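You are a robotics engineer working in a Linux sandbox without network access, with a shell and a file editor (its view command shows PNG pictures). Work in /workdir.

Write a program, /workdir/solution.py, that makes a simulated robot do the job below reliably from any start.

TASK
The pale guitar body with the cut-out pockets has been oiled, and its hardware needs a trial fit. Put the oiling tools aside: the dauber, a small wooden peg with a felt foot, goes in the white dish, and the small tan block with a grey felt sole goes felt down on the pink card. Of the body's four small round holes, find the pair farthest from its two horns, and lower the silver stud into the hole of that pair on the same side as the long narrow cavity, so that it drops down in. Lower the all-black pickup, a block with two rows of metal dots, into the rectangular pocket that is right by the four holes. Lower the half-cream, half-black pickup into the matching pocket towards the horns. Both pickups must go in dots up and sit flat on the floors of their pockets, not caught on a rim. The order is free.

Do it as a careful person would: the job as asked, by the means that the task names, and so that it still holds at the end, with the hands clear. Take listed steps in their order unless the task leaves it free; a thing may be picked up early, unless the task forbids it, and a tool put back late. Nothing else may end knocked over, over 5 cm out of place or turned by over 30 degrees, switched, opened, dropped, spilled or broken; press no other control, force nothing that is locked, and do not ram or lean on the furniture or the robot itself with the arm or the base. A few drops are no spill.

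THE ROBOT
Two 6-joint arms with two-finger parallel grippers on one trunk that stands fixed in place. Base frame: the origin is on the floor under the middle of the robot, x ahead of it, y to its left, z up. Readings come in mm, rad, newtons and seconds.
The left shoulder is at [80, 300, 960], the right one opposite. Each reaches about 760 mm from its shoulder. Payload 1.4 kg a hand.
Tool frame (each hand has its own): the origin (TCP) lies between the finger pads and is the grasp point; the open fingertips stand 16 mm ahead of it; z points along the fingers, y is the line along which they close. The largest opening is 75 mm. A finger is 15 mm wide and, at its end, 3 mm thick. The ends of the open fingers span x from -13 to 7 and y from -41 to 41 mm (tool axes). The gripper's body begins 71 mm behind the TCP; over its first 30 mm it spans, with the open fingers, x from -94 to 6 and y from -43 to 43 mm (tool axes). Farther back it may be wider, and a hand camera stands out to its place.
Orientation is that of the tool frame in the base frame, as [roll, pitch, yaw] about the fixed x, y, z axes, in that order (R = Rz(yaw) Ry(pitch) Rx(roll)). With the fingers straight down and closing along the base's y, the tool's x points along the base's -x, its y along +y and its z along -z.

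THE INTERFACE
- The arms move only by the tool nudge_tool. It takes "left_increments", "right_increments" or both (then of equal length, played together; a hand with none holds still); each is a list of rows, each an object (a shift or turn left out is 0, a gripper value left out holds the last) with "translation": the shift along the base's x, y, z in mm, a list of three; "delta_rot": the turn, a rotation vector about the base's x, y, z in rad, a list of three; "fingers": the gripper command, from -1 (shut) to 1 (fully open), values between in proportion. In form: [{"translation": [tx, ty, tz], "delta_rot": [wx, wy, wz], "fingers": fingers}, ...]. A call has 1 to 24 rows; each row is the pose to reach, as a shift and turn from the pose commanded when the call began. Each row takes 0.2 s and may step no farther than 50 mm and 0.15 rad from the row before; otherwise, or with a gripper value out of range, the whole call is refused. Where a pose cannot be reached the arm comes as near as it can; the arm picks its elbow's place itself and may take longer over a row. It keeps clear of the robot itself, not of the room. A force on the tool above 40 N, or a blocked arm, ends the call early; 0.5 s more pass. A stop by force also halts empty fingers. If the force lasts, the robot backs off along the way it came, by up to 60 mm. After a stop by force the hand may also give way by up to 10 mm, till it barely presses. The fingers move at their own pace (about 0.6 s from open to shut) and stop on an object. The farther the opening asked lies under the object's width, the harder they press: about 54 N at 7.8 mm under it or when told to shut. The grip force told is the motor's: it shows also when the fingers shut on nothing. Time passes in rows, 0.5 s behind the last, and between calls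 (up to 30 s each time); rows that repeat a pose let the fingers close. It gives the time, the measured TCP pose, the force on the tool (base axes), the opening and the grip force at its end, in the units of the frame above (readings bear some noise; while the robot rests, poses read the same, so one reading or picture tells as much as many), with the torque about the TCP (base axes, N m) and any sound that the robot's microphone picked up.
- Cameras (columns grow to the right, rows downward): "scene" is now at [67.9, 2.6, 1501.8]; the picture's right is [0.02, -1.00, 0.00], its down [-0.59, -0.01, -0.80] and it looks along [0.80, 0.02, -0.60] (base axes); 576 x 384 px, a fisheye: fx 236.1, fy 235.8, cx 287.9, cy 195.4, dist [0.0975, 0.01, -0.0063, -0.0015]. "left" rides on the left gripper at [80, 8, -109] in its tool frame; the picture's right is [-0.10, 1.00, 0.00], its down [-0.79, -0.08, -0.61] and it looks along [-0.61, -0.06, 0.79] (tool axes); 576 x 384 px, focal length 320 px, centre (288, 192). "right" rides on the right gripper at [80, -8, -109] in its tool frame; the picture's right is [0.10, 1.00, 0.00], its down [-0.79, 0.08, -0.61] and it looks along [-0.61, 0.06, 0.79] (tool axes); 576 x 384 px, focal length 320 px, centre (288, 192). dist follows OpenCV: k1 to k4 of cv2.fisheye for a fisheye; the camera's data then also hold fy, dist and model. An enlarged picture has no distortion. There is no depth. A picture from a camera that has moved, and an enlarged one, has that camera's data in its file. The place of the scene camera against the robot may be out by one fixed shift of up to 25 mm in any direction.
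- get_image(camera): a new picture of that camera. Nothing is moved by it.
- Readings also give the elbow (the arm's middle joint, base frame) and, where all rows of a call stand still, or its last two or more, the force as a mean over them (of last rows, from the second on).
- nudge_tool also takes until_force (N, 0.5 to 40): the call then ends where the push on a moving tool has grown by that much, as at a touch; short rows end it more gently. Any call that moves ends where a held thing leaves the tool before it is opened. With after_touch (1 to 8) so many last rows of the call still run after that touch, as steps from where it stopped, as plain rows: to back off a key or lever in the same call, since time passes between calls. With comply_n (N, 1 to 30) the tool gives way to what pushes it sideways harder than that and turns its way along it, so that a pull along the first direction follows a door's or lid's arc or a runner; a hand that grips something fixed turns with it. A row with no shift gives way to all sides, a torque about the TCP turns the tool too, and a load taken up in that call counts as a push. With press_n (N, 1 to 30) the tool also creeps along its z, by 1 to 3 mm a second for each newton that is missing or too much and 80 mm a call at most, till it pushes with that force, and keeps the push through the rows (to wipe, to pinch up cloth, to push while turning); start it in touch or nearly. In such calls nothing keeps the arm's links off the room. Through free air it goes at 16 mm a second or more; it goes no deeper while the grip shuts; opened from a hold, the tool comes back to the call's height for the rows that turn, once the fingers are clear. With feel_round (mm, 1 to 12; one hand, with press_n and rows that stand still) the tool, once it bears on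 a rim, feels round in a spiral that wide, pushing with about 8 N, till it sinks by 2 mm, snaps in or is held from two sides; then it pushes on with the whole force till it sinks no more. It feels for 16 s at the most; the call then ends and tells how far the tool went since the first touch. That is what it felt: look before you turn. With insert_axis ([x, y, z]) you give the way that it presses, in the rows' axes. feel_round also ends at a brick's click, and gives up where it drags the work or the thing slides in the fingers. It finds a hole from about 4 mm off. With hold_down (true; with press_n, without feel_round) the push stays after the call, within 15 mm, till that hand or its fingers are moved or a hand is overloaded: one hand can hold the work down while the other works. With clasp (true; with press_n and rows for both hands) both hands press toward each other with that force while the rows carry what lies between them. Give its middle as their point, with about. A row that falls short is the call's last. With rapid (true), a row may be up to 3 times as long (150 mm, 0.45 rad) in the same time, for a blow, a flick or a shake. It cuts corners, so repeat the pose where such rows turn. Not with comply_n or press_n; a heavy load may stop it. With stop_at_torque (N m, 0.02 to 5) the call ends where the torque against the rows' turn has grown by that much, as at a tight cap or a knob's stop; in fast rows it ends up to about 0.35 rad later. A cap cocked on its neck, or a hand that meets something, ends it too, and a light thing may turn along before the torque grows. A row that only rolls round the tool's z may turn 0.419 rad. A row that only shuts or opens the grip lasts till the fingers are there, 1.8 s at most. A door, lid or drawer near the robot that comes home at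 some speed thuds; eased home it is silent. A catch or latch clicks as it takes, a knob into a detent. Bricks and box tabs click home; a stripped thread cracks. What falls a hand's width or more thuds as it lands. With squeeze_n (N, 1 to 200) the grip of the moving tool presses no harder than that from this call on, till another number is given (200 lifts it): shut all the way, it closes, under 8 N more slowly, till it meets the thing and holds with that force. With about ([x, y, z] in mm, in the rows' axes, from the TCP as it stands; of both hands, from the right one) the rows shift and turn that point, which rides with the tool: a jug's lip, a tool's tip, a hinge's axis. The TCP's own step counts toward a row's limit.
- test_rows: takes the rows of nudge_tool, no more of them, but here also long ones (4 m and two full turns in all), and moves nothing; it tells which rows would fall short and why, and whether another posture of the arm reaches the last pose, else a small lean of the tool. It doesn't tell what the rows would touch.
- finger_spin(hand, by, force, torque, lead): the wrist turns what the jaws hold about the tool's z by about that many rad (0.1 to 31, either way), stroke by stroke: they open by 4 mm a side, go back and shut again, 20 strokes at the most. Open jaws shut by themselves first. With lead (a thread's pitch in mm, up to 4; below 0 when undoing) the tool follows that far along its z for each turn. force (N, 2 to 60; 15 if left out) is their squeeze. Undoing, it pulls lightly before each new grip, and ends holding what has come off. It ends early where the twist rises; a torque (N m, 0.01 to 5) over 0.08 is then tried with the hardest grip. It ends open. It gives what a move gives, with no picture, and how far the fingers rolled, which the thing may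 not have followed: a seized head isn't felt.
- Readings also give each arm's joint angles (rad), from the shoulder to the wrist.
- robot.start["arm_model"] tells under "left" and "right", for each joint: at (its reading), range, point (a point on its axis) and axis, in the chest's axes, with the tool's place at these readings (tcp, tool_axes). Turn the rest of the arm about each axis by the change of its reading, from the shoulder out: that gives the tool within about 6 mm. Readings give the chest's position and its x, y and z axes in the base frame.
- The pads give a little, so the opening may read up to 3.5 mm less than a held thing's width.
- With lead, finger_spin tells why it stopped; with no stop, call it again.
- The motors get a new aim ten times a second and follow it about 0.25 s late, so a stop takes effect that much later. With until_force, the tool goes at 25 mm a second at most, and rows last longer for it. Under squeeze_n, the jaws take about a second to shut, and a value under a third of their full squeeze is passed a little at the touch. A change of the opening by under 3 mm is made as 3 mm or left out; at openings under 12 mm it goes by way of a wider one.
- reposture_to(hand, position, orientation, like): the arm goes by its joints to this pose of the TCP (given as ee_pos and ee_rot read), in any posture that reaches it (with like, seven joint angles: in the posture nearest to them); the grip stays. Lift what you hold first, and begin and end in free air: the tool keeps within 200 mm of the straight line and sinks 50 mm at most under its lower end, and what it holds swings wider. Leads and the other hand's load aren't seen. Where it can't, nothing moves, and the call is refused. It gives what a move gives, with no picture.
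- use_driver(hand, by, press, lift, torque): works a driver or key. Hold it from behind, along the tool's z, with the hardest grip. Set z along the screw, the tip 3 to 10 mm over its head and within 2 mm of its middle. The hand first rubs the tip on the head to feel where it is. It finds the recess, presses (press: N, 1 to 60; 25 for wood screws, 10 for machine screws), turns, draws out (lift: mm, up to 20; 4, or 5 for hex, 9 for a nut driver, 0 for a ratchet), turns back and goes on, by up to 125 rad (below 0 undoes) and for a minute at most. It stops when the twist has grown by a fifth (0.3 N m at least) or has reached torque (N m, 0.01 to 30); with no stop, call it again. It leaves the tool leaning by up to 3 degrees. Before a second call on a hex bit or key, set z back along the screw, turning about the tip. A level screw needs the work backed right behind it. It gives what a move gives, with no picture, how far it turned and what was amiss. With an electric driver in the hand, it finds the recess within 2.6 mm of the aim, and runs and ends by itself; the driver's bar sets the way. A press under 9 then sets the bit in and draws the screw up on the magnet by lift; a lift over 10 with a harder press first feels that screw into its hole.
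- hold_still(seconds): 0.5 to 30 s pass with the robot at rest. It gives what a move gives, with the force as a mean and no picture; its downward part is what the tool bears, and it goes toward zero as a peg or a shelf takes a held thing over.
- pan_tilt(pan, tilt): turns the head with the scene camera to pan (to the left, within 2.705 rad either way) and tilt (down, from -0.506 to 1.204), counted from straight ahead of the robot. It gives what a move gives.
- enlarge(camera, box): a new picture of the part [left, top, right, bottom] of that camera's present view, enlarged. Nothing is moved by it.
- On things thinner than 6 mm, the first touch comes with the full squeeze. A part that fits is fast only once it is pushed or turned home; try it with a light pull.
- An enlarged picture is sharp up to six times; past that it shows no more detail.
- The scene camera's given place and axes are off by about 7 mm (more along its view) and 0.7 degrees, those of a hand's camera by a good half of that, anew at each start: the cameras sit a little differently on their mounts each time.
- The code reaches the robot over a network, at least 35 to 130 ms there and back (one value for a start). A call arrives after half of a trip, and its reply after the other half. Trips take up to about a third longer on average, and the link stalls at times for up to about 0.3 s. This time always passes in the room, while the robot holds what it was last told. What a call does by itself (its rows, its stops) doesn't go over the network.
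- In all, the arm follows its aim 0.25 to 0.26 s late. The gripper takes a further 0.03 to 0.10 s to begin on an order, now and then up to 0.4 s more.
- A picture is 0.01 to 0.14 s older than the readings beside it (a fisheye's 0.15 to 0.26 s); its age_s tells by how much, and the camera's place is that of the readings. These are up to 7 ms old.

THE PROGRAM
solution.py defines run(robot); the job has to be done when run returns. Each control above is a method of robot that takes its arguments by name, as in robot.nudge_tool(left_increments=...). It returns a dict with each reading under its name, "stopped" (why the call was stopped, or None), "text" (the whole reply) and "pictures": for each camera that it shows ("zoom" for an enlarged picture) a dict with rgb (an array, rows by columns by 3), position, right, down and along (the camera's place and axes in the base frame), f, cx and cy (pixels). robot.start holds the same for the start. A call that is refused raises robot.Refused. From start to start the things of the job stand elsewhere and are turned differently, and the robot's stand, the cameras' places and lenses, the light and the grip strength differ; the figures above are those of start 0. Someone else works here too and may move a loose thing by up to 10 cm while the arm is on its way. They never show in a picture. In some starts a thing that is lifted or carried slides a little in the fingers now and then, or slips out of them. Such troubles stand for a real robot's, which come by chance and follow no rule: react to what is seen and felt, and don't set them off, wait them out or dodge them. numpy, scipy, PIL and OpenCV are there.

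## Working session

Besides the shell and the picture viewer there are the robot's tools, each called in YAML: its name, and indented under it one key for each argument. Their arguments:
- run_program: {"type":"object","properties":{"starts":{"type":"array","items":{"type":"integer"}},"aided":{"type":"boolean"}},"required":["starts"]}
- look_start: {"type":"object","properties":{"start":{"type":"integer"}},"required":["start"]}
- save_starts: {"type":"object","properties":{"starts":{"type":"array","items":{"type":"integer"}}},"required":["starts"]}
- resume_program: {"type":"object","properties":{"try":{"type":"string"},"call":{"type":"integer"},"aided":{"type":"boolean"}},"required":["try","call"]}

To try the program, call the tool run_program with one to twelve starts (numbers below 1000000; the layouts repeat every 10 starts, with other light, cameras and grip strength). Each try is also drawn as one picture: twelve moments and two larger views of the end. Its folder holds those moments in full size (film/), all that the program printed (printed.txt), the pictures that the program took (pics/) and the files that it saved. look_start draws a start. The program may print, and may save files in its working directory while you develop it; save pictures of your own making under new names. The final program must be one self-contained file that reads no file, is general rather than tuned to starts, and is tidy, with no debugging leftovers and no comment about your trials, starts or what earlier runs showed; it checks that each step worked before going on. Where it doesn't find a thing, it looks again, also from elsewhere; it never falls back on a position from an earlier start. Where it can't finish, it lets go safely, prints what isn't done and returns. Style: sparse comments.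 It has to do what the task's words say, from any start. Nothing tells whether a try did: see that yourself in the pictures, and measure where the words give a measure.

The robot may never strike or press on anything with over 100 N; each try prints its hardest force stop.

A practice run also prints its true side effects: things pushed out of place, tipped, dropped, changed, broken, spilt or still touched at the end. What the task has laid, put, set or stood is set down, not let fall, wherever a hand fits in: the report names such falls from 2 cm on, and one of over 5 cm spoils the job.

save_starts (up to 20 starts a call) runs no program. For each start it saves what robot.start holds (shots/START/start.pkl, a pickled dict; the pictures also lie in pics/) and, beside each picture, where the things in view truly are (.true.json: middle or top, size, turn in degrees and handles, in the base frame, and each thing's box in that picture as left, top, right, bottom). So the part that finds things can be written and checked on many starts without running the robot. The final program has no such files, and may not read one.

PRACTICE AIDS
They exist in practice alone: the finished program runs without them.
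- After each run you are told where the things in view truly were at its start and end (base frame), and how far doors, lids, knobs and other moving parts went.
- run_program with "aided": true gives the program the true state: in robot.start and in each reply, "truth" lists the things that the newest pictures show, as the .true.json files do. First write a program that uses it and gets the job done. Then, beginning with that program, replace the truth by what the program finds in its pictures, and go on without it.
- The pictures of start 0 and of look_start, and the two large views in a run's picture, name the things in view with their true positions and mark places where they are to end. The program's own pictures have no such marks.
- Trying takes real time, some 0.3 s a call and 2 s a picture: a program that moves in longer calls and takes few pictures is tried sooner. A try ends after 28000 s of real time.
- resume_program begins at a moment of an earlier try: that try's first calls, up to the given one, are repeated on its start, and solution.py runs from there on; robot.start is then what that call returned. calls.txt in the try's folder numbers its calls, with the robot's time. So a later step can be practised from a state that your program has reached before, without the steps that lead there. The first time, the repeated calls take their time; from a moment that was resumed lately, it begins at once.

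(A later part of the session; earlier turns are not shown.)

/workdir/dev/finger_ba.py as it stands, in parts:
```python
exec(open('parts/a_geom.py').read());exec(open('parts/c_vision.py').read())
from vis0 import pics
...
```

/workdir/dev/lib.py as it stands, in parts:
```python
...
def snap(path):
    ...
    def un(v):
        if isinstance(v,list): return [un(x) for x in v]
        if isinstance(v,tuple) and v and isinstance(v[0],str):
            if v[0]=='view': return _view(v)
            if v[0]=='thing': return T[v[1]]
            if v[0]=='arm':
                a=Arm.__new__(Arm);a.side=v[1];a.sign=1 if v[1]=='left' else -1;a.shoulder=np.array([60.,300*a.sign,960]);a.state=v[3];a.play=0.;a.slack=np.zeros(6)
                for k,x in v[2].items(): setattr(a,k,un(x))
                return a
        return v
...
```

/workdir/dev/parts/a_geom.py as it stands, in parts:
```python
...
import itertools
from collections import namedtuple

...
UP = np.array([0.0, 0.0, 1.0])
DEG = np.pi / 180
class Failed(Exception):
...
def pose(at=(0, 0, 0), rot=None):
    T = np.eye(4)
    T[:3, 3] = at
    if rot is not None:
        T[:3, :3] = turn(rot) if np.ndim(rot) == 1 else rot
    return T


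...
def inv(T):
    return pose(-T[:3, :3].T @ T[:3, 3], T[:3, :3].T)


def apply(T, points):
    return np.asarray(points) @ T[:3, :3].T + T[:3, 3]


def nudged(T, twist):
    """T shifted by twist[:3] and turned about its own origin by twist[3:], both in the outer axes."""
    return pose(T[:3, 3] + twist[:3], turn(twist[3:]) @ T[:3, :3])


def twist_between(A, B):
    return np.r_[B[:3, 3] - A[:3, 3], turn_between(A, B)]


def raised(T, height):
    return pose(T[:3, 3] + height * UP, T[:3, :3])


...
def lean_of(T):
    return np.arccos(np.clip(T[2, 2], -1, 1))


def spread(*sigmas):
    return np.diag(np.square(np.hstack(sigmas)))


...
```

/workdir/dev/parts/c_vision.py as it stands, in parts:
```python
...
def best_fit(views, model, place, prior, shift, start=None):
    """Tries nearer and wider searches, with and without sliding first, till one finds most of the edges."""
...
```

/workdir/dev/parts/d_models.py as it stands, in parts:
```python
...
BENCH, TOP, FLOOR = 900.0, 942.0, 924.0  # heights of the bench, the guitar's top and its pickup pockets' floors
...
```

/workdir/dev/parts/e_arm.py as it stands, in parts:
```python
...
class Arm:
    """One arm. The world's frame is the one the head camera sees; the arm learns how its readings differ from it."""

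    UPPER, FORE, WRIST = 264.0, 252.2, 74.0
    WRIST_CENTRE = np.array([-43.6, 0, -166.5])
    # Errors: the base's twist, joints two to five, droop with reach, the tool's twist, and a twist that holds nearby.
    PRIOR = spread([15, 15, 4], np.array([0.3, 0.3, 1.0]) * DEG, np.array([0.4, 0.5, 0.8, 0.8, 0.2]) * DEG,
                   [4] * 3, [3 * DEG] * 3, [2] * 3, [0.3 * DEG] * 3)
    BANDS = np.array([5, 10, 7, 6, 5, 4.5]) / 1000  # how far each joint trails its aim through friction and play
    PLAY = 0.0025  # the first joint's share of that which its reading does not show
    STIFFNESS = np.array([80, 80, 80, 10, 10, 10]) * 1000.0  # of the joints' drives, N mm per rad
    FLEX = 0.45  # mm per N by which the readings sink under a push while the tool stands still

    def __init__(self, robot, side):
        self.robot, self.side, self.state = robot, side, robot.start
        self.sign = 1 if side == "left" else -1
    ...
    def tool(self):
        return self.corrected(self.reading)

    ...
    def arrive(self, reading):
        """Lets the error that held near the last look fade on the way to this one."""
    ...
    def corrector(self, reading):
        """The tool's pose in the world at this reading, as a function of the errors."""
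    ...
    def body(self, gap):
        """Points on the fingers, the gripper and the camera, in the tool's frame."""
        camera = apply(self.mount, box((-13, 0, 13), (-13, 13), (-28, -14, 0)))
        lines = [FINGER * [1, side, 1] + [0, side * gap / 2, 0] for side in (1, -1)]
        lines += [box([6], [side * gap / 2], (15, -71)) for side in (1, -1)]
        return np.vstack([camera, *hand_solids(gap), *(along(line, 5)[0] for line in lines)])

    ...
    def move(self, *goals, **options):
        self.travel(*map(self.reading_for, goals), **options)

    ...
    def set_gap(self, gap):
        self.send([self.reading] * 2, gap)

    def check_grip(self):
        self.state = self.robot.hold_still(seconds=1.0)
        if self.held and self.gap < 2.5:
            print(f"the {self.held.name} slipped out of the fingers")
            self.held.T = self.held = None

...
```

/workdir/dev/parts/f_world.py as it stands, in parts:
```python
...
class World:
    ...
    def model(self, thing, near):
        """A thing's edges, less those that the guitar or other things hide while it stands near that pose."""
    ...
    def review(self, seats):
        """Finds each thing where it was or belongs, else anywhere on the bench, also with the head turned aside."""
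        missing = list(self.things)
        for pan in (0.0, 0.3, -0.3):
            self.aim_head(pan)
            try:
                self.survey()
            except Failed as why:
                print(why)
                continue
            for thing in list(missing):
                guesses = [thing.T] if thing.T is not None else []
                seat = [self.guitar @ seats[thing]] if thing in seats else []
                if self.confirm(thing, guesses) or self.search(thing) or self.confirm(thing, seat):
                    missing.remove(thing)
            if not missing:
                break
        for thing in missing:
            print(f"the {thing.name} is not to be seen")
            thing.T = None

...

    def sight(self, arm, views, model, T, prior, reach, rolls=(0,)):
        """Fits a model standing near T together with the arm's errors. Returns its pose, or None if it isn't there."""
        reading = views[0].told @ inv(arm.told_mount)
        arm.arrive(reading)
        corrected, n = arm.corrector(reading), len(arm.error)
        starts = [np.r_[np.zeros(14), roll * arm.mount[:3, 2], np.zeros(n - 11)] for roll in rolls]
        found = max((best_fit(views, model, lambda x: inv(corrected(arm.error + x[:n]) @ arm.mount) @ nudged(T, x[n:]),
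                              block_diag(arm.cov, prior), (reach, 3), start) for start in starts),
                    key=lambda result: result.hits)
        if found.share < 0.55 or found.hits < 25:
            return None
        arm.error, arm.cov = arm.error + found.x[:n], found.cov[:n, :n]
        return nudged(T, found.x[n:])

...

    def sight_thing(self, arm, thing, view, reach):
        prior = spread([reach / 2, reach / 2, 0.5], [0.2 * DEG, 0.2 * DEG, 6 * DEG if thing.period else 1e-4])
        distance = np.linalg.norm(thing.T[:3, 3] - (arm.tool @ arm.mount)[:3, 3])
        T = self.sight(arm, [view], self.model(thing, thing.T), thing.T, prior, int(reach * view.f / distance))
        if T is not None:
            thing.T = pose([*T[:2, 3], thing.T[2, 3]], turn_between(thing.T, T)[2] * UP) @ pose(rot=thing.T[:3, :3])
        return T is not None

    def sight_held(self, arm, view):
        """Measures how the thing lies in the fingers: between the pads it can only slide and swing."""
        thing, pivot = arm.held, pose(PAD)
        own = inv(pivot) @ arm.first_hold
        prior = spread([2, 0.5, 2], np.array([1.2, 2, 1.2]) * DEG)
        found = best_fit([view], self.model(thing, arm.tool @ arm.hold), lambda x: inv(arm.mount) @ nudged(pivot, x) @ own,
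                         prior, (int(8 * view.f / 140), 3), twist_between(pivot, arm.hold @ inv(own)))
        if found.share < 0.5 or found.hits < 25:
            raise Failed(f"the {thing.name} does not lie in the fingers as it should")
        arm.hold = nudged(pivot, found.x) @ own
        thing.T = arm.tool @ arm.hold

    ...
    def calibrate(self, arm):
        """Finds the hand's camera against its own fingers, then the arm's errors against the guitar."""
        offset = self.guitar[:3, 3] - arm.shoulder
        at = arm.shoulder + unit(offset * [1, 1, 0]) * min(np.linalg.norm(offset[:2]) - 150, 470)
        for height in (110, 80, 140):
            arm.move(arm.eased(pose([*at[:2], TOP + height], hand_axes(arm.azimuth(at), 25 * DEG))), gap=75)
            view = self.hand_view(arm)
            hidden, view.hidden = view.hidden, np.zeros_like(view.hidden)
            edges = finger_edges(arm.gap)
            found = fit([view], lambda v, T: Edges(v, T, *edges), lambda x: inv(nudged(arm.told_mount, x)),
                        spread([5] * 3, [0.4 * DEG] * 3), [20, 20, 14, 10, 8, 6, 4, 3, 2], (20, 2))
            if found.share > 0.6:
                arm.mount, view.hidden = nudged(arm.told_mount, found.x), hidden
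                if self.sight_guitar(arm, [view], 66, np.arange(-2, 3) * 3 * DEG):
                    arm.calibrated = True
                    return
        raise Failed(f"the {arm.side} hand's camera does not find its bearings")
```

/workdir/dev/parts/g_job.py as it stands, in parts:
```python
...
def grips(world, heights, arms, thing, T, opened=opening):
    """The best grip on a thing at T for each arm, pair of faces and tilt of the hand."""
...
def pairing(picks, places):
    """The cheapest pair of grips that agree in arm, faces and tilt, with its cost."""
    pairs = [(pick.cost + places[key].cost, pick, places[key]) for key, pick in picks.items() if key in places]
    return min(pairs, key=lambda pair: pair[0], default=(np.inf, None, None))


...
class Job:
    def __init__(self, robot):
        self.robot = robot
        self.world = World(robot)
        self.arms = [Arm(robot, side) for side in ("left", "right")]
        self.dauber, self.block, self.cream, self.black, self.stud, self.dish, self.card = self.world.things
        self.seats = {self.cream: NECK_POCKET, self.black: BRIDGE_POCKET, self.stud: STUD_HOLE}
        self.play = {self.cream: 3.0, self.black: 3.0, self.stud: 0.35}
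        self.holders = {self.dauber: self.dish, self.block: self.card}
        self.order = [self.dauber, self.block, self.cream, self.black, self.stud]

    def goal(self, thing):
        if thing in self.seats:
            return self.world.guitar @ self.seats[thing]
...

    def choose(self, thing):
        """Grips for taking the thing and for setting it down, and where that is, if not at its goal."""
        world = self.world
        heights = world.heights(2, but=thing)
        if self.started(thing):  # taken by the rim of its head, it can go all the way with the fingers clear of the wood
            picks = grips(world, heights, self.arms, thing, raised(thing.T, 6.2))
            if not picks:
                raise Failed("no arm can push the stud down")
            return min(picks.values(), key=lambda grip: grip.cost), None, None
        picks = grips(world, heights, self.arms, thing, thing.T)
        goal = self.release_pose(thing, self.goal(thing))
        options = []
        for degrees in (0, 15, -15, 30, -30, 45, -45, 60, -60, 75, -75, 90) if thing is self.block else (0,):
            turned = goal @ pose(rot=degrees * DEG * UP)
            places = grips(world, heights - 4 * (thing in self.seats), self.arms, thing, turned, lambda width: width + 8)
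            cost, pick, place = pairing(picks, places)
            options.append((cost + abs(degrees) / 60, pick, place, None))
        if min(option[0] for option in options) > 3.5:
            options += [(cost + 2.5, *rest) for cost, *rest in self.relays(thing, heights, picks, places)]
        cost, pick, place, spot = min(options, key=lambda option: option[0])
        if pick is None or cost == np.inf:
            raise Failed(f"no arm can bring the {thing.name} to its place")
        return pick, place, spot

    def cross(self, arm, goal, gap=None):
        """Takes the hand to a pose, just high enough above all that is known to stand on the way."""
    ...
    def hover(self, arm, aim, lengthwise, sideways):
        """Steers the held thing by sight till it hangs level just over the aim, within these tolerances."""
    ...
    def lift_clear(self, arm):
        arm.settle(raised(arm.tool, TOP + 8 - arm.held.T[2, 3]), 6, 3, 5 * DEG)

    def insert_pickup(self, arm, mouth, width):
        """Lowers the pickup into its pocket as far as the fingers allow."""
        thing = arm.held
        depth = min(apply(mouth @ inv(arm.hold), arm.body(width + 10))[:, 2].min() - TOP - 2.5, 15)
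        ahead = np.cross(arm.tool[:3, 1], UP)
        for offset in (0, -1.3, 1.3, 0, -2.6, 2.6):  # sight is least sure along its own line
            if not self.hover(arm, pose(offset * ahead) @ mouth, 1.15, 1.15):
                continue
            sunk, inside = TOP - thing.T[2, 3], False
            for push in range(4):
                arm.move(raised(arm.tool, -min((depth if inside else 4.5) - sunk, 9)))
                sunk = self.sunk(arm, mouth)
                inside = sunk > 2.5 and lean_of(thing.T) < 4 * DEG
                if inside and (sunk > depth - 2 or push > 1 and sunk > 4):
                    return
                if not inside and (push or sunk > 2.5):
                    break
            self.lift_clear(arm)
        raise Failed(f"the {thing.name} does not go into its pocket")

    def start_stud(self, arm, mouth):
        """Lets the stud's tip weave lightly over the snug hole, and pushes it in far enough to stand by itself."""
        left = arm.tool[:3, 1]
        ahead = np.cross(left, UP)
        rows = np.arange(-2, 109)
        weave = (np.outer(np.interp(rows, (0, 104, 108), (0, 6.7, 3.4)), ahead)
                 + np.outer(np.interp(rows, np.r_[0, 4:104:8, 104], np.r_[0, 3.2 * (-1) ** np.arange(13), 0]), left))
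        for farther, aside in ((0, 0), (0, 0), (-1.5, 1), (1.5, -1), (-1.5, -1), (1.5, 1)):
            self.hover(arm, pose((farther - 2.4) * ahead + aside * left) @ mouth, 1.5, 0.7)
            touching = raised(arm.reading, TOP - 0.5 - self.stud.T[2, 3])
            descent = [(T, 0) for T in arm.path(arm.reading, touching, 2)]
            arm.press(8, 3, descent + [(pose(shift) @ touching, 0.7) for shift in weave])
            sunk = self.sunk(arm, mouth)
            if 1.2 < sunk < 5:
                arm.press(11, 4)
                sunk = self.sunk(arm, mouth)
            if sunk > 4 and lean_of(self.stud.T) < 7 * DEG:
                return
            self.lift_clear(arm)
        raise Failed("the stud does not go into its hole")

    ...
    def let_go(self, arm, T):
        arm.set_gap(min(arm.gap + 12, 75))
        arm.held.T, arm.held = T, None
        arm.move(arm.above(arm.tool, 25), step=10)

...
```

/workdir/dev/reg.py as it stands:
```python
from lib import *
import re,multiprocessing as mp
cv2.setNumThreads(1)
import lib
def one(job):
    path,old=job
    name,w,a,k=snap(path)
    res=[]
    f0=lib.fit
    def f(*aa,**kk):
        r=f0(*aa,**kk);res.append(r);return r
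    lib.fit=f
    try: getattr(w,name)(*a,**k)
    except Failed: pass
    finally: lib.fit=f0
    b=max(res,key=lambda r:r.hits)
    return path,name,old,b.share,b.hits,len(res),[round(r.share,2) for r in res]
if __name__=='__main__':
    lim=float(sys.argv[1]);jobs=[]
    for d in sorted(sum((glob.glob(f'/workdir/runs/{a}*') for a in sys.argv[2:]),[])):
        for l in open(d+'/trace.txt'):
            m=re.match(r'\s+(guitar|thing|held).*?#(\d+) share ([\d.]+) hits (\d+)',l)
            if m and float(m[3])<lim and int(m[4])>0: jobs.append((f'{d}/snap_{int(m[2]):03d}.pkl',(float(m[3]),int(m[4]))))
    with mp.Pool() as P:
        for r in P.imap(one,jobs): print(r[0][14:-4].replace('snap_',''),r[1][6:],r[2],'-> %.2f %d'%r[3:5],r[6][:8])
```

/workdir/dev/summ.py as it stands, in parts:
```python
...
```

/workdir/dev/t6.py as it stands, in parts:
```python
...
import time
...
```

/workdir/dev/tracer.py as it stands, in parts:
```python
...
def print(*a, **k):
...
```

```bash
cd /workdir/dev; python3 - <<'EOF'
p='parts/f_world.py';s=open(p).read()
a=s.index('    def sight(self');b=s.index('    def sight_thing')
s=s[:a]+'''    def sight(self, arm, views, model, T, prior, reach):
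        """Fits a model standing near T together with the arm's errors. Returns its pose, or None if it isn't there."""
        reading = views[0].told @ inv(arm.told_mount)
        arm.arrive(reading)
        corrected, screws, n = arm.corrector(reading), arm.screws(reading), len(arm.error)

        def search(cov, twist):
            return best_fit(views, model, lambda x: inv(corrected(arm.error + x[:n]) @ arm.mount) @ nudged(T, x[n:]),
                            block_diag(cov, prior), (reach, 3), np.r_[np.zeros(n - 6), twist, np.zeros(6)])
        found = search(arm.cov, np.zeros(6))
        if found.share < 0.7:  # the wrist may have settled otherwise than it reads
            loose = screws * np.array([[0.2], [0.2], [0.3], [1.5], [1], [1]]) * DEG
            cov = arm.cov + block_diag(np.zeros((n - 6, n - 6)), loose.T @ loose + spread([3] * 3, [0] * 3))
            roll = np.r_[0, 0, 0, views[0].told[:3, 2]]
            twists = np.outer((0, 2, -2), screws[3]) if arm.calibrated else np.outer((3, -3, 6, -6), roll)
            other = max((search(cov, twist * DEG) for twist in twists), key=lambda result: result.hits)
            found = other if other.hits > 1.1 * found.hits else found
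        if found.share < 0.55 or found.hits < 25:
            return None
        arm.error, arm.cov = arm.error + found.x[:n], found.cov[:n, :n]
        return nudged(T, found.x[n:])

    def sight_guitar(self, arm, views, reach=18):
        prior = spread([0.2] * 3, [0.05 * DEG] * 3)
        return self.sight(arm, views, self.guitar_model, self.guitar, prior, reach) is not None

'''+s[b:]
s=s.replace('''        found = best_fit([view], self.model(thing, arm.tool @ arm.hold), lambda x: inv(arm.mount) @ nudged(pivot, x) @ own,
                         prior, (int(8 * view.f / 140), 3), twist_between(pivot, arm.hold @ inv(own)))
        if found.share < 0.5 or found.hits < 25:
''','''        model = self.model(thing, arm.tool @ arm.hold)
        found = max((best_fit([view], model, lambda x: inv(arm.mount) @ nudged(pivot, x) @ own, prior,
                              (int(8 * view.f / 140), 3), twist_between(pivot, hold @ inv(own)))
                     for hold in (arm.hold, arm.first_hold)), key=lambda result: result.hits)
        if found.share < 0.5 or found.hits < 25:
''')
s=s.replace("self.sight_guitar(arm, [view], 66, np.arange(-2, 3) * 3 * DEG)","self.sight_guitar(arm, [view], 66)")
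open(p,'w').write(s)

p='parts/e_arm.py';s=open(p).read()
s=s.replace('''np.array([0.4, 0.5, 0.8, 0.8, 0.2]) * DEG,
                   [4] * 3, [3 * DEG] * 3,''','''np.array([0.4, 0.5, 2, 1.8, 0.2]) * DEG,
                   [3] * 3, np.array([1.5, 1.5, 3.5]) * DEG,''')
open(p,'w').write(s)

p='parts/g_job.py';s=open(p).read()
a=s.index('    def insert_pickup');b=s.index('    def start_stud')
s=s[:a]+'''    def insert_pickup(self, arm, mouth, width):
        """Lowers the pickup into its pocket as far as the fingers can go without touching the wood."""
        thing, hand = arm.held, arm.body(width + 10)
        ahead = np.cross(arm.tool[:3, 1], UP)
        for offset in (0, -1.3, 1.3, 0, -2.6, 2.6):  # sight is least sure along its own line
            if not self.hover(arm, pose(offset * ahead) @ mouth, 1.15, 1.15):
                continue
            down, inside = 4.5 + thing.T[2, 3] - TOP, False
            for push in range(6):
                arm.move(raised(arm.tool, -min(down, 9)))
                sunk = self.sunk(arm, mouth)
                spare = min(apply(arm.tool, hand)[:, 2].min() - TOP - 2.5, 15 - sunk)
                inside = (inside or sunk > 2.5) and lean_of(thing.T) < 4 * DEG
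                if inside and spare > -1.5 and (spare < 2 or push > 1 and sunk > 4):
                    return
                if not inside and (push or sunk > 2.5):
                    break
                down = spare if inside else 4.5 - sunk
            self.lift_clear(arm)
        raise Failed(f"the {thing.name} does not go into its pocket")

'''+s[b:]
s=s.replace('''        arm.set_gap(min(arm.gap + 12, 75))
        arm.held.T, arm.held = T, None
''','''        wide = min(arm.gap + 12, 75)
        arm.set_gap(wide)
        for _ in range(3):
            if arm.gap < wide - 4:  # hemmed in, the fingers would drag what they press against
                arm.set_gap(0)
                arm.move(raised(arm.tool, 5))
                arm.set_gap(wide)
        arm.held.T, arm.held = T, None
''')
s=s.replace('''        picks = grips(world, heights, self.arms, thing, thing.T)
        goal =''','''        picks = self.wary(thing, grips(world, heights, self.arms, thing, thing.T))
        goal =''')
s=s.replace('''            cost, pick, place = pairing(picks, places)
''','''            places = self.wary(thing, places)
            cost, pick, place = pairing(picks, places)
''')
s=s.replace('''        if min(option[0] for option in options) > 3.5:
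            options += [(cost + 2.5, *rest)''','''        if min(option[0] for option in options) > 1.5:
            options += [(cost + 1, *rest)''')
s=s.replace('''    def choose(self, thing):''','''    def wary(self, thing, found):
        """The grips, with those of a kind that has failed made dearer."""
        return {key: grip._replace(cost=grip.cost + 0.3 * self.setbacks[thing, grip.arm, grip.width])
                for key, grip in found.items()}

    def choose(self, thing):''')
s=s.replace('''            print(why)
            arm.check_grip()
            if arm.held and self.started''','''            print(why)
            self.setbacks[thing, arm, pick.width] += 1
            arm.check_grip()
            if arm.held and self.started''')
s=s.replace('''self.black, self.stud]

''','''self.black, self.stud]
        self.setbacks = Counter()

''')
open(p,'w').write(s)
p='parts/a_geom.py';s=open(p).read()
s=s.replace("import namedtuple","import Counter, namedtuple")
open(p,'w').write(s)
EOF
sed -i 's/a.play=0.;/a.play=0.;a.calibrated=True;/' lib.py
./build.sh;  OMP_NUM_THREADS=1 python3 reg.py 0.66 037 | cut -c1-60;  python3 t6.py 20 21 22 23 24 25 26 27 28 29 2>&1 | grep -E "black|stud" | cut -c1-170
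```

```text
037_start30/084 thing (0.39, 182) -> 0.43 212 [0.39, 0.39, 0
037_start30/085 held (0.59, 183) -> 0.72 196 [0.58, 0.69, 0.
037_start30/087 held (0.5, 156) -> 0.72 200 [0.49, 0.49, 0.4
037_start30/099 thing (0.24, 118) -> 0.42 207 [0.24, 0.42, 0
037_start30/100 held (0.57, 186) -> 0.68 190 [0.5, 0.61, 0.4
037_start30/102 held (0.61, 171) -> 0.73 196 [0.6, 0.47, 0.7
037_start30/104 held (0.65, 185) -> 0.74 202 [0.66, 0.66, 0.
037_start30/106 held (0.65, 189) -> 0.74 203 [0.65, 0.65, 0.
037_start32/071 thing (0.58, 313) -> 0.90 512 [0.58, 0.69, 0
037_start32/073 guitar (0.63, 362) -> 0.84 488 [0.63, 0.37, 
037_start33/073 held (0.65, 226) -> 0.94 309 [0.66, 0.7, 0.6
037_start34/070 thing (0.64, 312) -> 0.76 408 [0.64, 0.76, 0
037_start34/074 guitar (0.64, 359) -> 0.70 398 [0.64, 0.64, 
037_start35/073 guitar (0.3, 129) -> 0.92 382 [0.3, 0.27, 0.
037_start35/074 thing (0.43, 305) -> 0.71 498 [0.43, 0.14, 0
037_start35/083 guitar (0.28, 124) -> 0.91 391 [0.28, 0.26, 
037_start35/084 thing (0.41, 293) -> 0.74 511 [0.41, 0.14, 0
037_start35/093 guitar (0.22, 102) -> 0.92 403 [0.22, 0.28, 
037_start35/094 thing (0.42, 303) -> 0.96 660 [0.42, 0.13, 0
037_start35/110 guitar (0.1, 56) -> 0.80 515 [0.1, 0.08, 0.0
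037_start35/126 guitar (0.11, 57) -> 0.80 479 [0.11, 0.09, 0
037_start35/141 held (0.57, 171) -> 0.90 312 [0.58, 0.77, 0.
037_start35/142 guitar (0.11, 56) -> 0.49 273 [0.11, 0.12, 0
037_start35/158 guitar (0.11, 63) -> 0.73 457 [0.11, 0.07, 0
037_start35/170 thing (0.44, 216) -> 0.82 468 [0.44, 0.59, 0
037_start35/178 guitar (0.65, 323) -> 0.79 391 [0.65, 0.63, 
   black  left  66 0.7 0.7 [-59. 322. -19.] head 21 tilt 45.0 -> [-149.  -85.  -19.] head -31 tilt 45.0 relay 0.8
   black  right 34 0.5 0.3 [-147.  -94.  -19.] head 59 tilt 50.0 -> [-12.   1.  17.] head 0 tilt 50.0  0.1
   stud   right 13 0.2 0.2 [ -28. -194.   -5.] head 3 tilt 47.5 -> [-52.  81.  37.] head 31 tilt 47.5  0.4
   black  left  34 0.7 1.1 [-15. 396. -19.] head -32 tilt 52.5 -> [-26.   1.  17.] head 0 tilt 52.5  0.5
   stud   right 13 0.1 0.1 [ -27. -194.   -4.] head 6 tilt 40.0 -> [-52.  81.  38.] head 35 tilt 40.0  0.2
   black  left  34 1.0 1.1 [-96. 365. -20.] head 41 tilt 55.0 -> [-12.   1.  16.] head 0 tilt 55.0  0.6
   stud   right 13 0.1 0.1 [ -27. -194.   -4.] head 6 tilt 40.0 -> [-52.  81.  38.] head 35 tilt 40.0  0.3
   black  left  34 0.6 1.5 [-38. 409. -19.] head 5 tilt 52.5 -> [-26.   1.  17.] head 0 tilt 52.5  0.5
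   stud   right 13 0.4 0.4 [ -28. -194.   -6.] head 11 tilt 55.0 -> [-52.  81.  36.] head 35 tilt 55.0  0.3
   black  left  34 0.6 1.3 [-43. 265. -19.] head 4 tilt 52.5 -> [-26.   1.  17.] head 0 tilt 52.5  0.5
   stud   right 13 0.4 0.4 [ -28. -194.   -6.] head 9 tilt 55.0 -> [-52.  81.  36.] head 36 tilt 55.0  0.2
   black  left  34 0.7 1.3 [-113.  361.  -19.] head 37 tilt 52.5 -> [-26.   1.  17.] head 0 tilt 52.5  0.4
   stud   right 13 0.1 0.1 [ -27. -194.   -4.] head 5 tilt 40.0 -> [-52.  81.  38.] head 34 tilt 40.0  0.2
   black  left  66 0.8 0.8 [ 64. 338. -19.] head -20 tilt 50.0 -> [-152.  -56.  -19.] head -30 tilt 50.0 relay 0.5
   black  right 34 0.3 0.2 [-149.  -65.  -19.] head 60 tilt 45.0 -> [-11.   1.  17.] head 0 tilt 45.0  0.1
   stud   right 13 0.1 0.2 [ -28. -194.   -5.] head 1 tilt 42.5 -> [-52.  82.  37.] head 29 tilt 42.5  0.2
   black  left  34 0.6 1.1 [ 26. 295. -19.] head 12 tilt 52.5 -> [-26.   1.  17.] head 0 tilt 52.5  0.4
   stud   right 13 0.1 0.1 [ -27. -194.   -4.] head 5 tilt 40.0 -> [-52.  81.  38.] head 35 tilt 40.0  0.2
   black  left  34 0.7 0.4 [ -9. 363. -19.] head -60 tilt 47.5 -> [-12.   1.  17.] head 0 tilt 47.5  0.1
   stud   right 13 0.1 0.2 [ -28. -194.   -5.] head 10 tilt 45.0 -> [-52.  81.  37.] head 38 tilt 45.0  0.3
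   black  left  34 0.9 2.0 [-98. 351. -19.] head -70 tilt 52.5 -> [-12.   1.  17.] head 0 tilt 52.5  0.4
   stud   right 13 0.1 0.1 [ -27. -194.   -4.] head 4 tilt 40.0 -> [-52.  81.  38.] head 33 tilt 40.0  0.2
```

run_program:
  starts: [36,37,38,39,42,45]

```text
start 36: the program ran to its end; ended at 530 s after 440 calls; force stops 0; side effects: none; picture: runs/038_start36/film.png
truly, at the start (base frame, mm): lower tailpiece hole top [572.0, -22.0, 916.0], turned -15.0 degrees; felt oil dauber middle [614.0, -213.0, 943.0], turned -90.0 degrees; felt waxing block middle [580.0, 90.0, 958.0], turned -90.0 degrees; build card middle [633.0, 349.0, 901.0], turned 88.0 degrees; black pickup middle [686.0, 230.0, 910.0], turned -19.0 degrees; bridge pickup pocket top [613.0, -105.0, 924.0], turned -90.0 degrees; neck pickup pocket top [614.0, -203.0, 924.0], turned -90.0 degrees; tool drawer middle [650.0, 320.0, 740.0], slid to 0.0 (shut 0.0, open 360.0); hardware drawer middle [650.0, -460.0, 740.0], slid to 0.0 (shut 0.0, open 360.0); guitar body middle [619.0, -106.0, 921.0], turned -90.0 degrees; clamp drawer middle [650.0, -70.0, 740.0], slid to 0.0 (shut 0.0, open 360.0); drilled stud holder middle [755.0, -450.0, 911.0], turned -108.0 degrees; wooden mallet middle [762.0, 455.0, 930.0], turned 88.0 degrees
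truly, at the end (base frame, mm): lower tailpiece hole top [572.0, -22.0, 916.0], turned -15.0 degrees; felt oil dauber middle [639.0, -384.0, 936.0], turned -107.0 degrees; white oil dish middle [636.0, -383.0, 918.0], turned -77.0 degrees; felt waxing block middle [636.0, 349.0, 918.0], turned -92.0 degrees; build card middle [635.0, 349.0, 901.0], turned 88.0 degrees; black pickup middle [611.0, -107.0, 934.0], turned -89.0 degrees; bridge pickup pocket top [613.0, -105.0, 924.0], turned -90.0 degrees; cream striped pickup middle [613.0, -203.0, 934.0], turned -89.0 degrees; neck pickup pocket top [614.0, -203.0, 924.0], turned -90.0 degrees
truly, parts that move: tool drawer slides from 0 (shut) to 360 (open) mm: 0 at the start, 0 to 0 on the way, 0 at the end; hardware drawer slides from 0 (shut) to 360 (open) mm: 0 at the start, 0 to 0 on the way, 0 at the end; clamp drawer slides from 0 (shut) to 360 (open) mm: 0 at the start, 0 to 0 on the way, 0 at the end; maple board middle fret slides from 0 (shut) to 2 (open) mm: 0 at the start, 0 to 0 on the way, 0 at the end; rosewood board middle fret slides from 0 (shut) to 2 (open) mm: 0 at the start, 0 to 0 on the way, 0 at the end; bench scale tare button slides from 0 (shut) to 2 (open) mm: -0 at the start, -0 to -0 on the way, -0 at the end
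the cream and black pickup is not where it was
the fingers do not get round the black pickup
Everything is in place.

start 37: the program ran to its end; ended at 371 s after 324 calls; force stops 0; side effects: none; picture: runs/038_start37/film.png
truly, at the start (base frame, mm): lower tailpiece hole top [522.0, 28.0, 916.0], turned -15.0 degrees; felt oil dauber middle [564.0, -163.0, 943.0], turned -90.0 degrees; white oil dish middle [497.0, -395.0, 918.0], turned -118.0 degrees; felt waxing block middle [530.0, 140.0, 958.0], turned -90.0 degrees; build card middle [482.0, 449.0, 901.0], turned 67.0 degrees; black pickup middle [612.0, 243.0, 910.0], turned 103.0 degrees; bridge pickup pocket top [563.0, -55.0, 924.0], turned -90.0 degrees; cream striped pickup middle [460.0, -270.0, 910.0], turned -90.0 degrees; neck pickup pocket top [564.0, -153.0, 924.0], turned -90.0 degrees; tool drawer middle [600.0, 370.0, 740.0], slid to 0.0 (shut 0.0, open 360.0); hardware drawer middle [600.0, -410.0, 740.0], slid to 0.0 (shut 0.0, open 360.0); guitar body middle [569.0, -56.0, 921.0], turned -90.0 degrees; drilled stud holder middle [705.0, -400.0, 911.0], turned -108.0 degrees; clamp drawer middle [600.0, -20.0, 740.0], slid to 0.0 (shut 0.0, open 360.0)
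truly, at the end (base frame, mm): bridge stud middle [522.0, 28.0, 934.0], turned -60.0 degrees; lower tailpiece hole top [522.0, 28.0, 916.0], turned -15.0 degrees; felt oil dauber middle [500.0, -395.0, 936.0], turned -116.0 degrees; white oil dish middle [497.0, -395.0, 918.0], turned -118.0 degrees; felt waxing block middle [483.0, 448.0, 918.0], turned -113.0 degrees; build card middle [483.0, 449.0, 901.0], turned 67.0 degrees; black pickup middle [562.0, -53.0, 934.0], turned 93.0 degrees; bridge pickup pocket top [563.0, -55.0, 924.0], turned -90.0 degrees; cream striped pickup middle [567.0, -154.0, 934.0], turned -88.0 degrees; neck pickup pocket top [564.0, -153.0, 924.0], turned -90.0 degrees
truly, parts that move: tool drawer slides from 0 (shut) to 360 (open) mm: 0 at the start, 0 to 0 on the way, 0 at the end; hardware drawer slides from 0 (shut) to 360 (open) mm: 0 at the start, 0 to 0 on the way, 0 at the end; clamp drawer slides from 0 (shut) to 360 (open) mm: 0 at the start, 0 to 0 on the way, 0 at the end; maple board middle fret slides from 0 (shut) to 2 (open) mm: 0 at the start, 0 to 0 on the way, 0 at the end; bench scale tare button slides from 0 (shut) to 2 (open) mm: -0 at the start, -0 to -0 on the way, -0 at the end
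Everything is in place.

start 38: the program ran to its end; ended at 381 s after 342 calls; force stops 0; side effects: none; picture: runs/038_start38/film.png
truly, at the start (base frame, mm): lower tailpiece hole top [522.0, 78.0, 916.0], turned -15.0 degrees; felt oil dauber middle [564.0, -113.0, 943.0], turned -90.0 degrees; white oil dish middle [584.0, -450.0, 918.0], turned 3.0 degrees; felt waxing block middle [530.0, 190.0, 958.0], turned -90.0 degrees; build card middle [447.0, 302.0, 901.0], turned 76.0 degrees; black pickup middle [559.0, 351.0, 910.0], turned 31.0 degrees; bridge pickup pocket top [563.0, -5.0, 924.0], turned -90.0 degrees; cream striped pickup middle [460.0, -220.0, 910.0], turned -90.0 degrees; neck pickup pocket top [564.0, -103.0, 924.0], turned -90.0 degrees; hardware drawer middle [600.0, -360.0, 740.0], slid to 0.0 (shut 0.0, open 360.0); tool drawer middle [600.0, 420.0, 740.0], slid to 0.0 (shut 0.0, open 360.0); guitar body middle [569.0, -6.0, 921.0], turned -90.0 degrees; drilled stud holder middle [705.0, -350.0, 911.0], turned -108.0 degrees; clamp drawer middle [600.0, 30.0, 740.0], slid to 0.0 (shut 0.0, open 360.0)
truly, at the end (base frame, mm): bridge stud middle [522.0, 78.0, 934.0], turned -63.0 degrees; lower tailpiece hole top [522.0, 78.0, 916.0], turned -15.0 degrees; felt oil dauber middle [587.0, -451.0, 936.0], turned -125.0 degrees; white oil dish middle [584.0, -450.0, 918.0], turned 3.0 degrees; felt waxing block middle [449.0, 302.0, 918.0], turned -103.0 degrees; build card middle [447.0, 302.0, 901.0], turned 76.0 degrees; black pickup middle [562.0, -6.0, 934.0], turned 92.0 degrees; bridge pickup pocket top [563.0, -5.0, 924.0], turned -90.0 degrees; cream striped pickup middle [567.0, -104.0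, 934.0], turned -88.0 degrees; neck pickup pocket top [564.0, -103.0, 924.0], turned -90.0 degrees; wooden mallet middle [712.0, 555.0, 930.0], turned 88.0 degrees
truly, parts that move: hardware drawer slides from 0 (shut) to 360 (open) mm: 0 at the start, 0 to 0 on the way, 0 at the end; tool drawer slides from 0 (shut) to 360 (open) mm: 0 at the start, 0 to 0 on the way, 0 at the end; clamp drawer slides from 0 (shut) to 360 (open) mm: 0 at the start, 0 to 0 on the way, 0 at the end; maple board middle fret slides from 0 (shut) to 2 (open) mm: 0 at the start, 0 to 0 on the way, 0 at the end; rosewood board middle fret slides from 0 (shut) to 2 (open) mm: 0 at the start, 0 to 0 on the way, 0 at the end; bench scale tare button slides from 0 (shut) to 2 (open) mm: -0 at the start, -0 to -0 on the way, -0 at the end
Everything is in place.

start 39: the program ran to its end; ended at 411 s after 338 calls; force stops 0; side effects: none; picture: runs/038_start39/film.png
truly, at the start (base frame, mm): bridge stud middle [550.0, -250.0, 918.0], turned -90.0 degrees; lower tailpiece hole top [522.0, 28.0, 916.0], turned -15.0 degrees; felt oil dauber middle [564.0, -163.0, 943.0], turned -90.0 degrees; white oil dish middle [547.0, -370.0, 918.0], turned -52.0 degrees; felt waxing block middle [530.0, 140.0, 958.0], turned -90.0 degrees; build card middle [447.0, 485.0, 901.0], turned -134.0 degrees; black pickup middle [469.0, 287.0, 910.0], turned -159.0 degrees; bridge pickup pocket top [563.0, -55.0, 924.0], turned -90.0 degrees; cream striped pickup middle [460.0, -270.0, 910.0], turned -90.0 degrees; neck pickup pocket top [564.0, -153.0, 924.0], turned -90.0 degrees; tool drawer middle [600.0, 370.0, 740.0], slid to 0.0 (shut 0.0, open 360.0); hardware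 drawer middle [600.0, -410.0, 740.0], slid to 0.0 (shut 0.0, open 360.0); guitar body middle [569.0, -56.0, 921.0], turned -90.0 degrees; drilled stud holder middle [705.0, -400.0, 911.0], turned -108.0 degrees; clamp drawer middle [600.0, -20.0, 740.0], slid to 0.0 (shut 0.0, open 360.0)
truly, at the end (base frame, mm): bridge stud middle [522.0, 28.0, 936.0], turned -61.0 degrees; lower tailpiece hole top [522.0, 28.0, 916.0], turned -15.0 degrees; felt oil dauber middle [546.0, -369.0, 936.0], turned -110.0 degrees; white oil dish middle [547.0, -370.0, 918.0], turned -52.0 degrees; felt waxing block middle [449.0, 483.0, 918.0], turned -133.0 degrees; build card middle [447.0, 485.0, 901.0], turned -134.0 degrees; black pickup middle [565.0, -57.0, 934.0], turned 90.0 degrees; bridge pickup pocket top [563.0, -55.0, 924.0], turned -90.0 degrees; cream striped pickup middle [568.0, -154.0, 934.0], turned -89.0 degrees; neck pickup pocket top [564.0, -153.0, 924.0], turned -90.0 degrees
truly, parts that move: tool drawer slides from 0 (shut) to 360 (open) mm: 0 at the start, 0 to 0 on the way, 0 at the end; hardware drawer slides from 0 (shut) to 360 (open) mm: 0 at the start, 0 to 0 on the way, 0 at the end; clamp drawer slides from 0 (shut) to 360 (open) mm: 0 at the start, 0 to 0 on the way, 0 at the end; maple board middle fret slides from 0 (shut) to 2 (open) mm: 0 at the start, 0 to 0 on the way, 0 at the end; rosewood board middle fret slides from 0 (shut) to 2 (open) mm: 0 at the start, 0 to 0 on the way, 0 at the end; bench scale tare button slides from 0 (shut) to 2 (open) mm: -0 at the start, -0 to -0 on the way, -0 at the end
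Everything is in place.

start 42: the program ran to its end; ended at 521 s after 422 calls; force stops 0; side effects: none; picture: runs/038_start42/film.png
truly, at the start (base frame, mm): lower tailpiece hole top [522.0, 28.0, 916.0], turned -15.0 degrees; felt oil dauber middle [564.0, -163.0, 943.0], turned -90.0 degrees; felt waxing block middle [530.0, 140.0, 958.0], turned -90.0 degrees; build card middle [542.0, 436.0, 901.0], turned -59.0 degrees; black pickup middle [474.0, 311.0, 910.0], turned -49.0 degrees; bridge pickup pocket top [563.0, -55.0, 924.0], turned -90.0 degrees; cream striped pickup middle [460.0, -270.0, 910.0], turned -90.0 degrees; neck pickup pocket top [564.0, -153.0, 924.0], turned -90.0 degrees; tool drawer middle [600.0, 370.0, 740.0], slid to 0.0 (shut 0.0, open 360.0); hardware drawer middle [600.0, -410.0, 740.0], slid to 0.0 (shut 0.0, open 360.0); guitar body middle [569.0, -56.0, 921.0], turned -90.0 degrees; drilled stud holder middle [705.0, -400.0, 911.0], turned -108.0 degrees; clamp drawer middle [600.0, -20.0, 740.0], slid to 0.0 (shut 0.0, open 360.0)
truly, at the end (base frame, mm): bridge stud middle [522.0, 28.0, 934.0], turned -62.0 degrees; lower tailpiece hole top [522.0, 28.0, 916.0], turned -15.0 degrees; felt oil dauber middle [539.0, -421.0, 936.0], turned -118.0 degrees; white oil dish middle [538.0, -420.0, 918.0], turned -34.0 degrees; felt waxing block middle [542.0, 435.0, 918.0], turned -59.0 degrees; build card middle [542.0, 436.0, 901.0], turned -59.0 degrees; black pickup middle [563.0, -55.0, 934.0], turned -88.0 degrees; bridge pickup pocket top [563.0, -55.0, 924.0], turned -90.0 degrees; cream striped pickup middle [567.0, -154.0, 934.0], turned -89.0 degrees; neck pickup pocket top [564.0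, -153.0, 924.0], turned -90.0 degrees; wooden mallet middle [712.0, 505.0, 930.0], turned 88.0 degrees
truly, parts that move: tool drawer slides from 0 (shut) to 360 (open) mm: 0 at the start, 0 to 0 on the way, 0 at the end; hardware drawer slides from 0 (shut) to 360 (open) mm: 0 at the start, 0 to 0 on the way, 0 at the end; clamp drawer slides from 0 (shut) to 360 (open) mm: 0 at the start, 0 to 0 on the way, 0 at the end; maple board middle fret slides from 0 (shut) to 2 (open) mm: 0 at the start, 0 to 0 on the way, 0 at the end; rosewood board middle fret slides from 0 (shut) to 2 (open) mm: 0 at the start, 0 to 0 on the way, 0 at the end; bench scale tare button slides from 0 (shut) to 2 (open) mm: -0 at the start, -0 to -0 on the way, -0 at the end
Everything is in place.

start 45: the program ran to its end; ended at 427 s after 349 calls; force stops 0; side effects: none; picture: runs/038_start45/film.png
truly, at the start (base frame, mm): bridge stud middle [550.0, -250.0, 918.0], turned -90.0 degrees; lower tailpiece hole top [522.0, 28.0, 916.0], turned -15.0 degrees; felt oil dauber middle [564.0, -163.0, 943.0], turned -90.0 degrees; white oil dish middle [591.0, -431.0, 918.0], turned -80.0 degrees; felt waxing block middle [530.0, 140.0, 958.0], turned -90.0 degrees; build card middle [439.0, 428.0, 901.0], turned 177.0 degrees; black pickup middle [468.0, 315.0, 910.0], turned 127.0 degrees; bridge pickup pocket top [563.0, -55.0, 924.0], turned -90.0 degrees; cream striped pickup middle [460.0, -270.0, 910.0], turned -90.0 degrees; neck pickup pocket top [564.0, -153.0, 924.0], turned -90.0 degrees; tool drawer middle [600.0, 370.0, 740.0], slid to 0.0 (shut 0.0, open 360.0); hardware drawer middle [600.0, -410.0, 740.0], slid to 0.0 (shut 0.0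, open 360.0); guitar body middle [569.0, -56.0, 921.0], turned -90.0 degrees; drilled stud holder middle [705.0, -400.0, 911.0], turned -108.0 degrees; clamp drawer middle [600.0, -20.0, 740.0], slid to 0.0 (shut 0.0, open 360.0)
truly, at the end (base frame, mm): bridge stud middle [522.0, 28.0, 934.0], turned -59.0 degrees; lower tailpiece hole top [522.0, 28.0, 916.0], turned -15.0 degrees; felt oil dauber middle [591.0, -432.0, 936.0], turned -119.0 degrees; white oil dish middle [591.0, -431.0, 918.0], turned -79.0 degrees; felt waxing block middle [440.0, 430.0, 918.0], turned -2.0 degrees; build card middle [439.0, 428.0, 901.0], turned 177.0 degrees; black pickup middle [564.0, -55.0, 934.0], turned 91.0 degrees; bridge pickup pocket top [563.0, -55.0, 924.0], turned -90.0 degrees; cream striped pickup middle [566.0, -155.0, 934.0], turned -89.0 degrees; neck pickup pocket top [564.0, -153.0, 924.0], turned -90.0 degrees
truly, parts that move: tool drawer slides from 0 (shut) to 360 (open) mm: 0 at the start, 0 to 0 on the way, 0 at the end; hardware drawer slides from 0 (shut) to 360 (open) mm: 0 at the start, 0 to 0 on the way, 0 at the end; clamp drawer slides from 0 (shut) to 360 (open) mm: 0 at the start, 0 to 0 on the way, 0 at the end; maple board middle fret slides from 0 (shut) to 2 (open) mm: 0 at the start, 0 to 0 on the way, 0 at the end; bench scale tare button slides from 0 (shut) to 2 (open) mm: -0 at the start, -0 to -0 on the way, -0 at the end
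Everything is in place.
```

```bash
cd /workdir/dev; python3 summ.py 038
```

```text
== 038_start36
  dauber r [0.1 0.1] t40.0 
  felt l [0.1 0.1] t40.0 
  cream r [0.0 0.0] t35.0 <the cream and black pickup is not where it was> 
  cream r [0.3 0.3] t35.0 H S[ -8.4 -96.1 -16.5]lean 0.7 
  black l [0.8 1.3] t52.5 RELAY <the fingers do not get round the black pickup> 
  black l [1.1 1.3] t52.5 RELAY 
  black r [0.4 0.1] t42.5 H S[ -6.8   0.3 -17.8]lean 0.4 
  stud r [0.1 0.1] t42.5 H P8 H P8 P11 
  stud r [0.1 0.0] t42.5 P10 P12 P12 P13! P13! S[-45.8  85.4 -25.6]lean 0.2 <Everything is in place.>
== 038_start37
  dauber r [0.0 0.0] t35.0 
  felt l [0.0 0.2] t30.0 
  cream r [0.0 0.0] t35.0 H S[ -4.4 -97.2 -16.9]lean 0.8 
  black l [1.0 0.8] t55.0 H S[ -4.8   3.3 -17.9]lean 0.9 
  stud r [0.1 0.1] t45.0 H P8 P11 
  stud l [0.0 0.0] t35.0 P10 P12 P12 P13 S[-46.9  84.7 -25. ]lean 0.5 <Everything is in place.>
== 038_start38
  dauber r [0.0 0.0] t32.5 
  felt l [0.0 0.0] t30.0 
  cream r [0.0 0.1] t35.0 H S[ -4.6 -97.5 -16.4]lean 0.7 
  black l [0.6 0.3] t45.0 h H S[ -5.5   0.9 -18.5]lean 1.2 
  stud r [0.1 0.2] t45.0 H P8 P11 
  stud l [0.0 0.0] t30.0 P10 P12 P12 S[-46.8  85.1 -25. ]lean 0.3 <Everything is in place.>
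== 038_start39
  dauber r [0.0 0.0] t30.0 
  felt l [0.0 0.6] t30.0 
  cream r [0.0 0.0] t30.0 H S[ -3.9 -97.6 -16.3]lean 0.8 
  black l [0.6 0.6] t37.5 RELAY 
  black r [0.2 0.1] t37.5 H S[ -5.4  -0.3 -17. ]lean 0.5 
  stud r [0.1 0.1] t40.0 H P8 P11 
  stud l [0.0 0.0] t35.0 P10 P12 P12 P13 S[-45.6  84.3 -23.8]lean 0.5 <Everything is in place.>
== 038_start42
  dauber r [0.0 0.0] t30.0 
  felt l [0.0 0.0] t30.0 
  cream r [0.0 0.0] t30.0 H S[ -4.8 -97.1 -16.6]lean 0.7 
  black l [0.6 0.5] t55.0 h H S[ -4.7   2.5 -17.8]lean 0.8 
  stud r [0.1 0.1] t40.0 H P8 H P8 H P8 H P8 P11 
  stud l [0.0 0.0] t32.5 P10 P12 P12 P13 P13 S[-47.   85.4 -24.9]lean 0.3 <Everything is in place.>
== 038_start45
  dauber r [0.0 0.0] t32.5 
  felt l [0.0 0.5] t32.5 
  cream r [0.0 0.0] t30.0 H S[ -6.1 -98.  -16.5]lean 0.7 
  black l [1.0 0.6] t42.5 RELAY 
  black r [0.2 0.1] t40.0 H S[ -5.    1.2 -18.1]lean 1.2 
  stud r [0.1 0.1] t40.0 H P8 P11 
  stud l [0.1 0.0] t40.0 P10 P12 P12 S[-47.4  85.1 -24.8]lean 0.5 <Everything is in place.>
```

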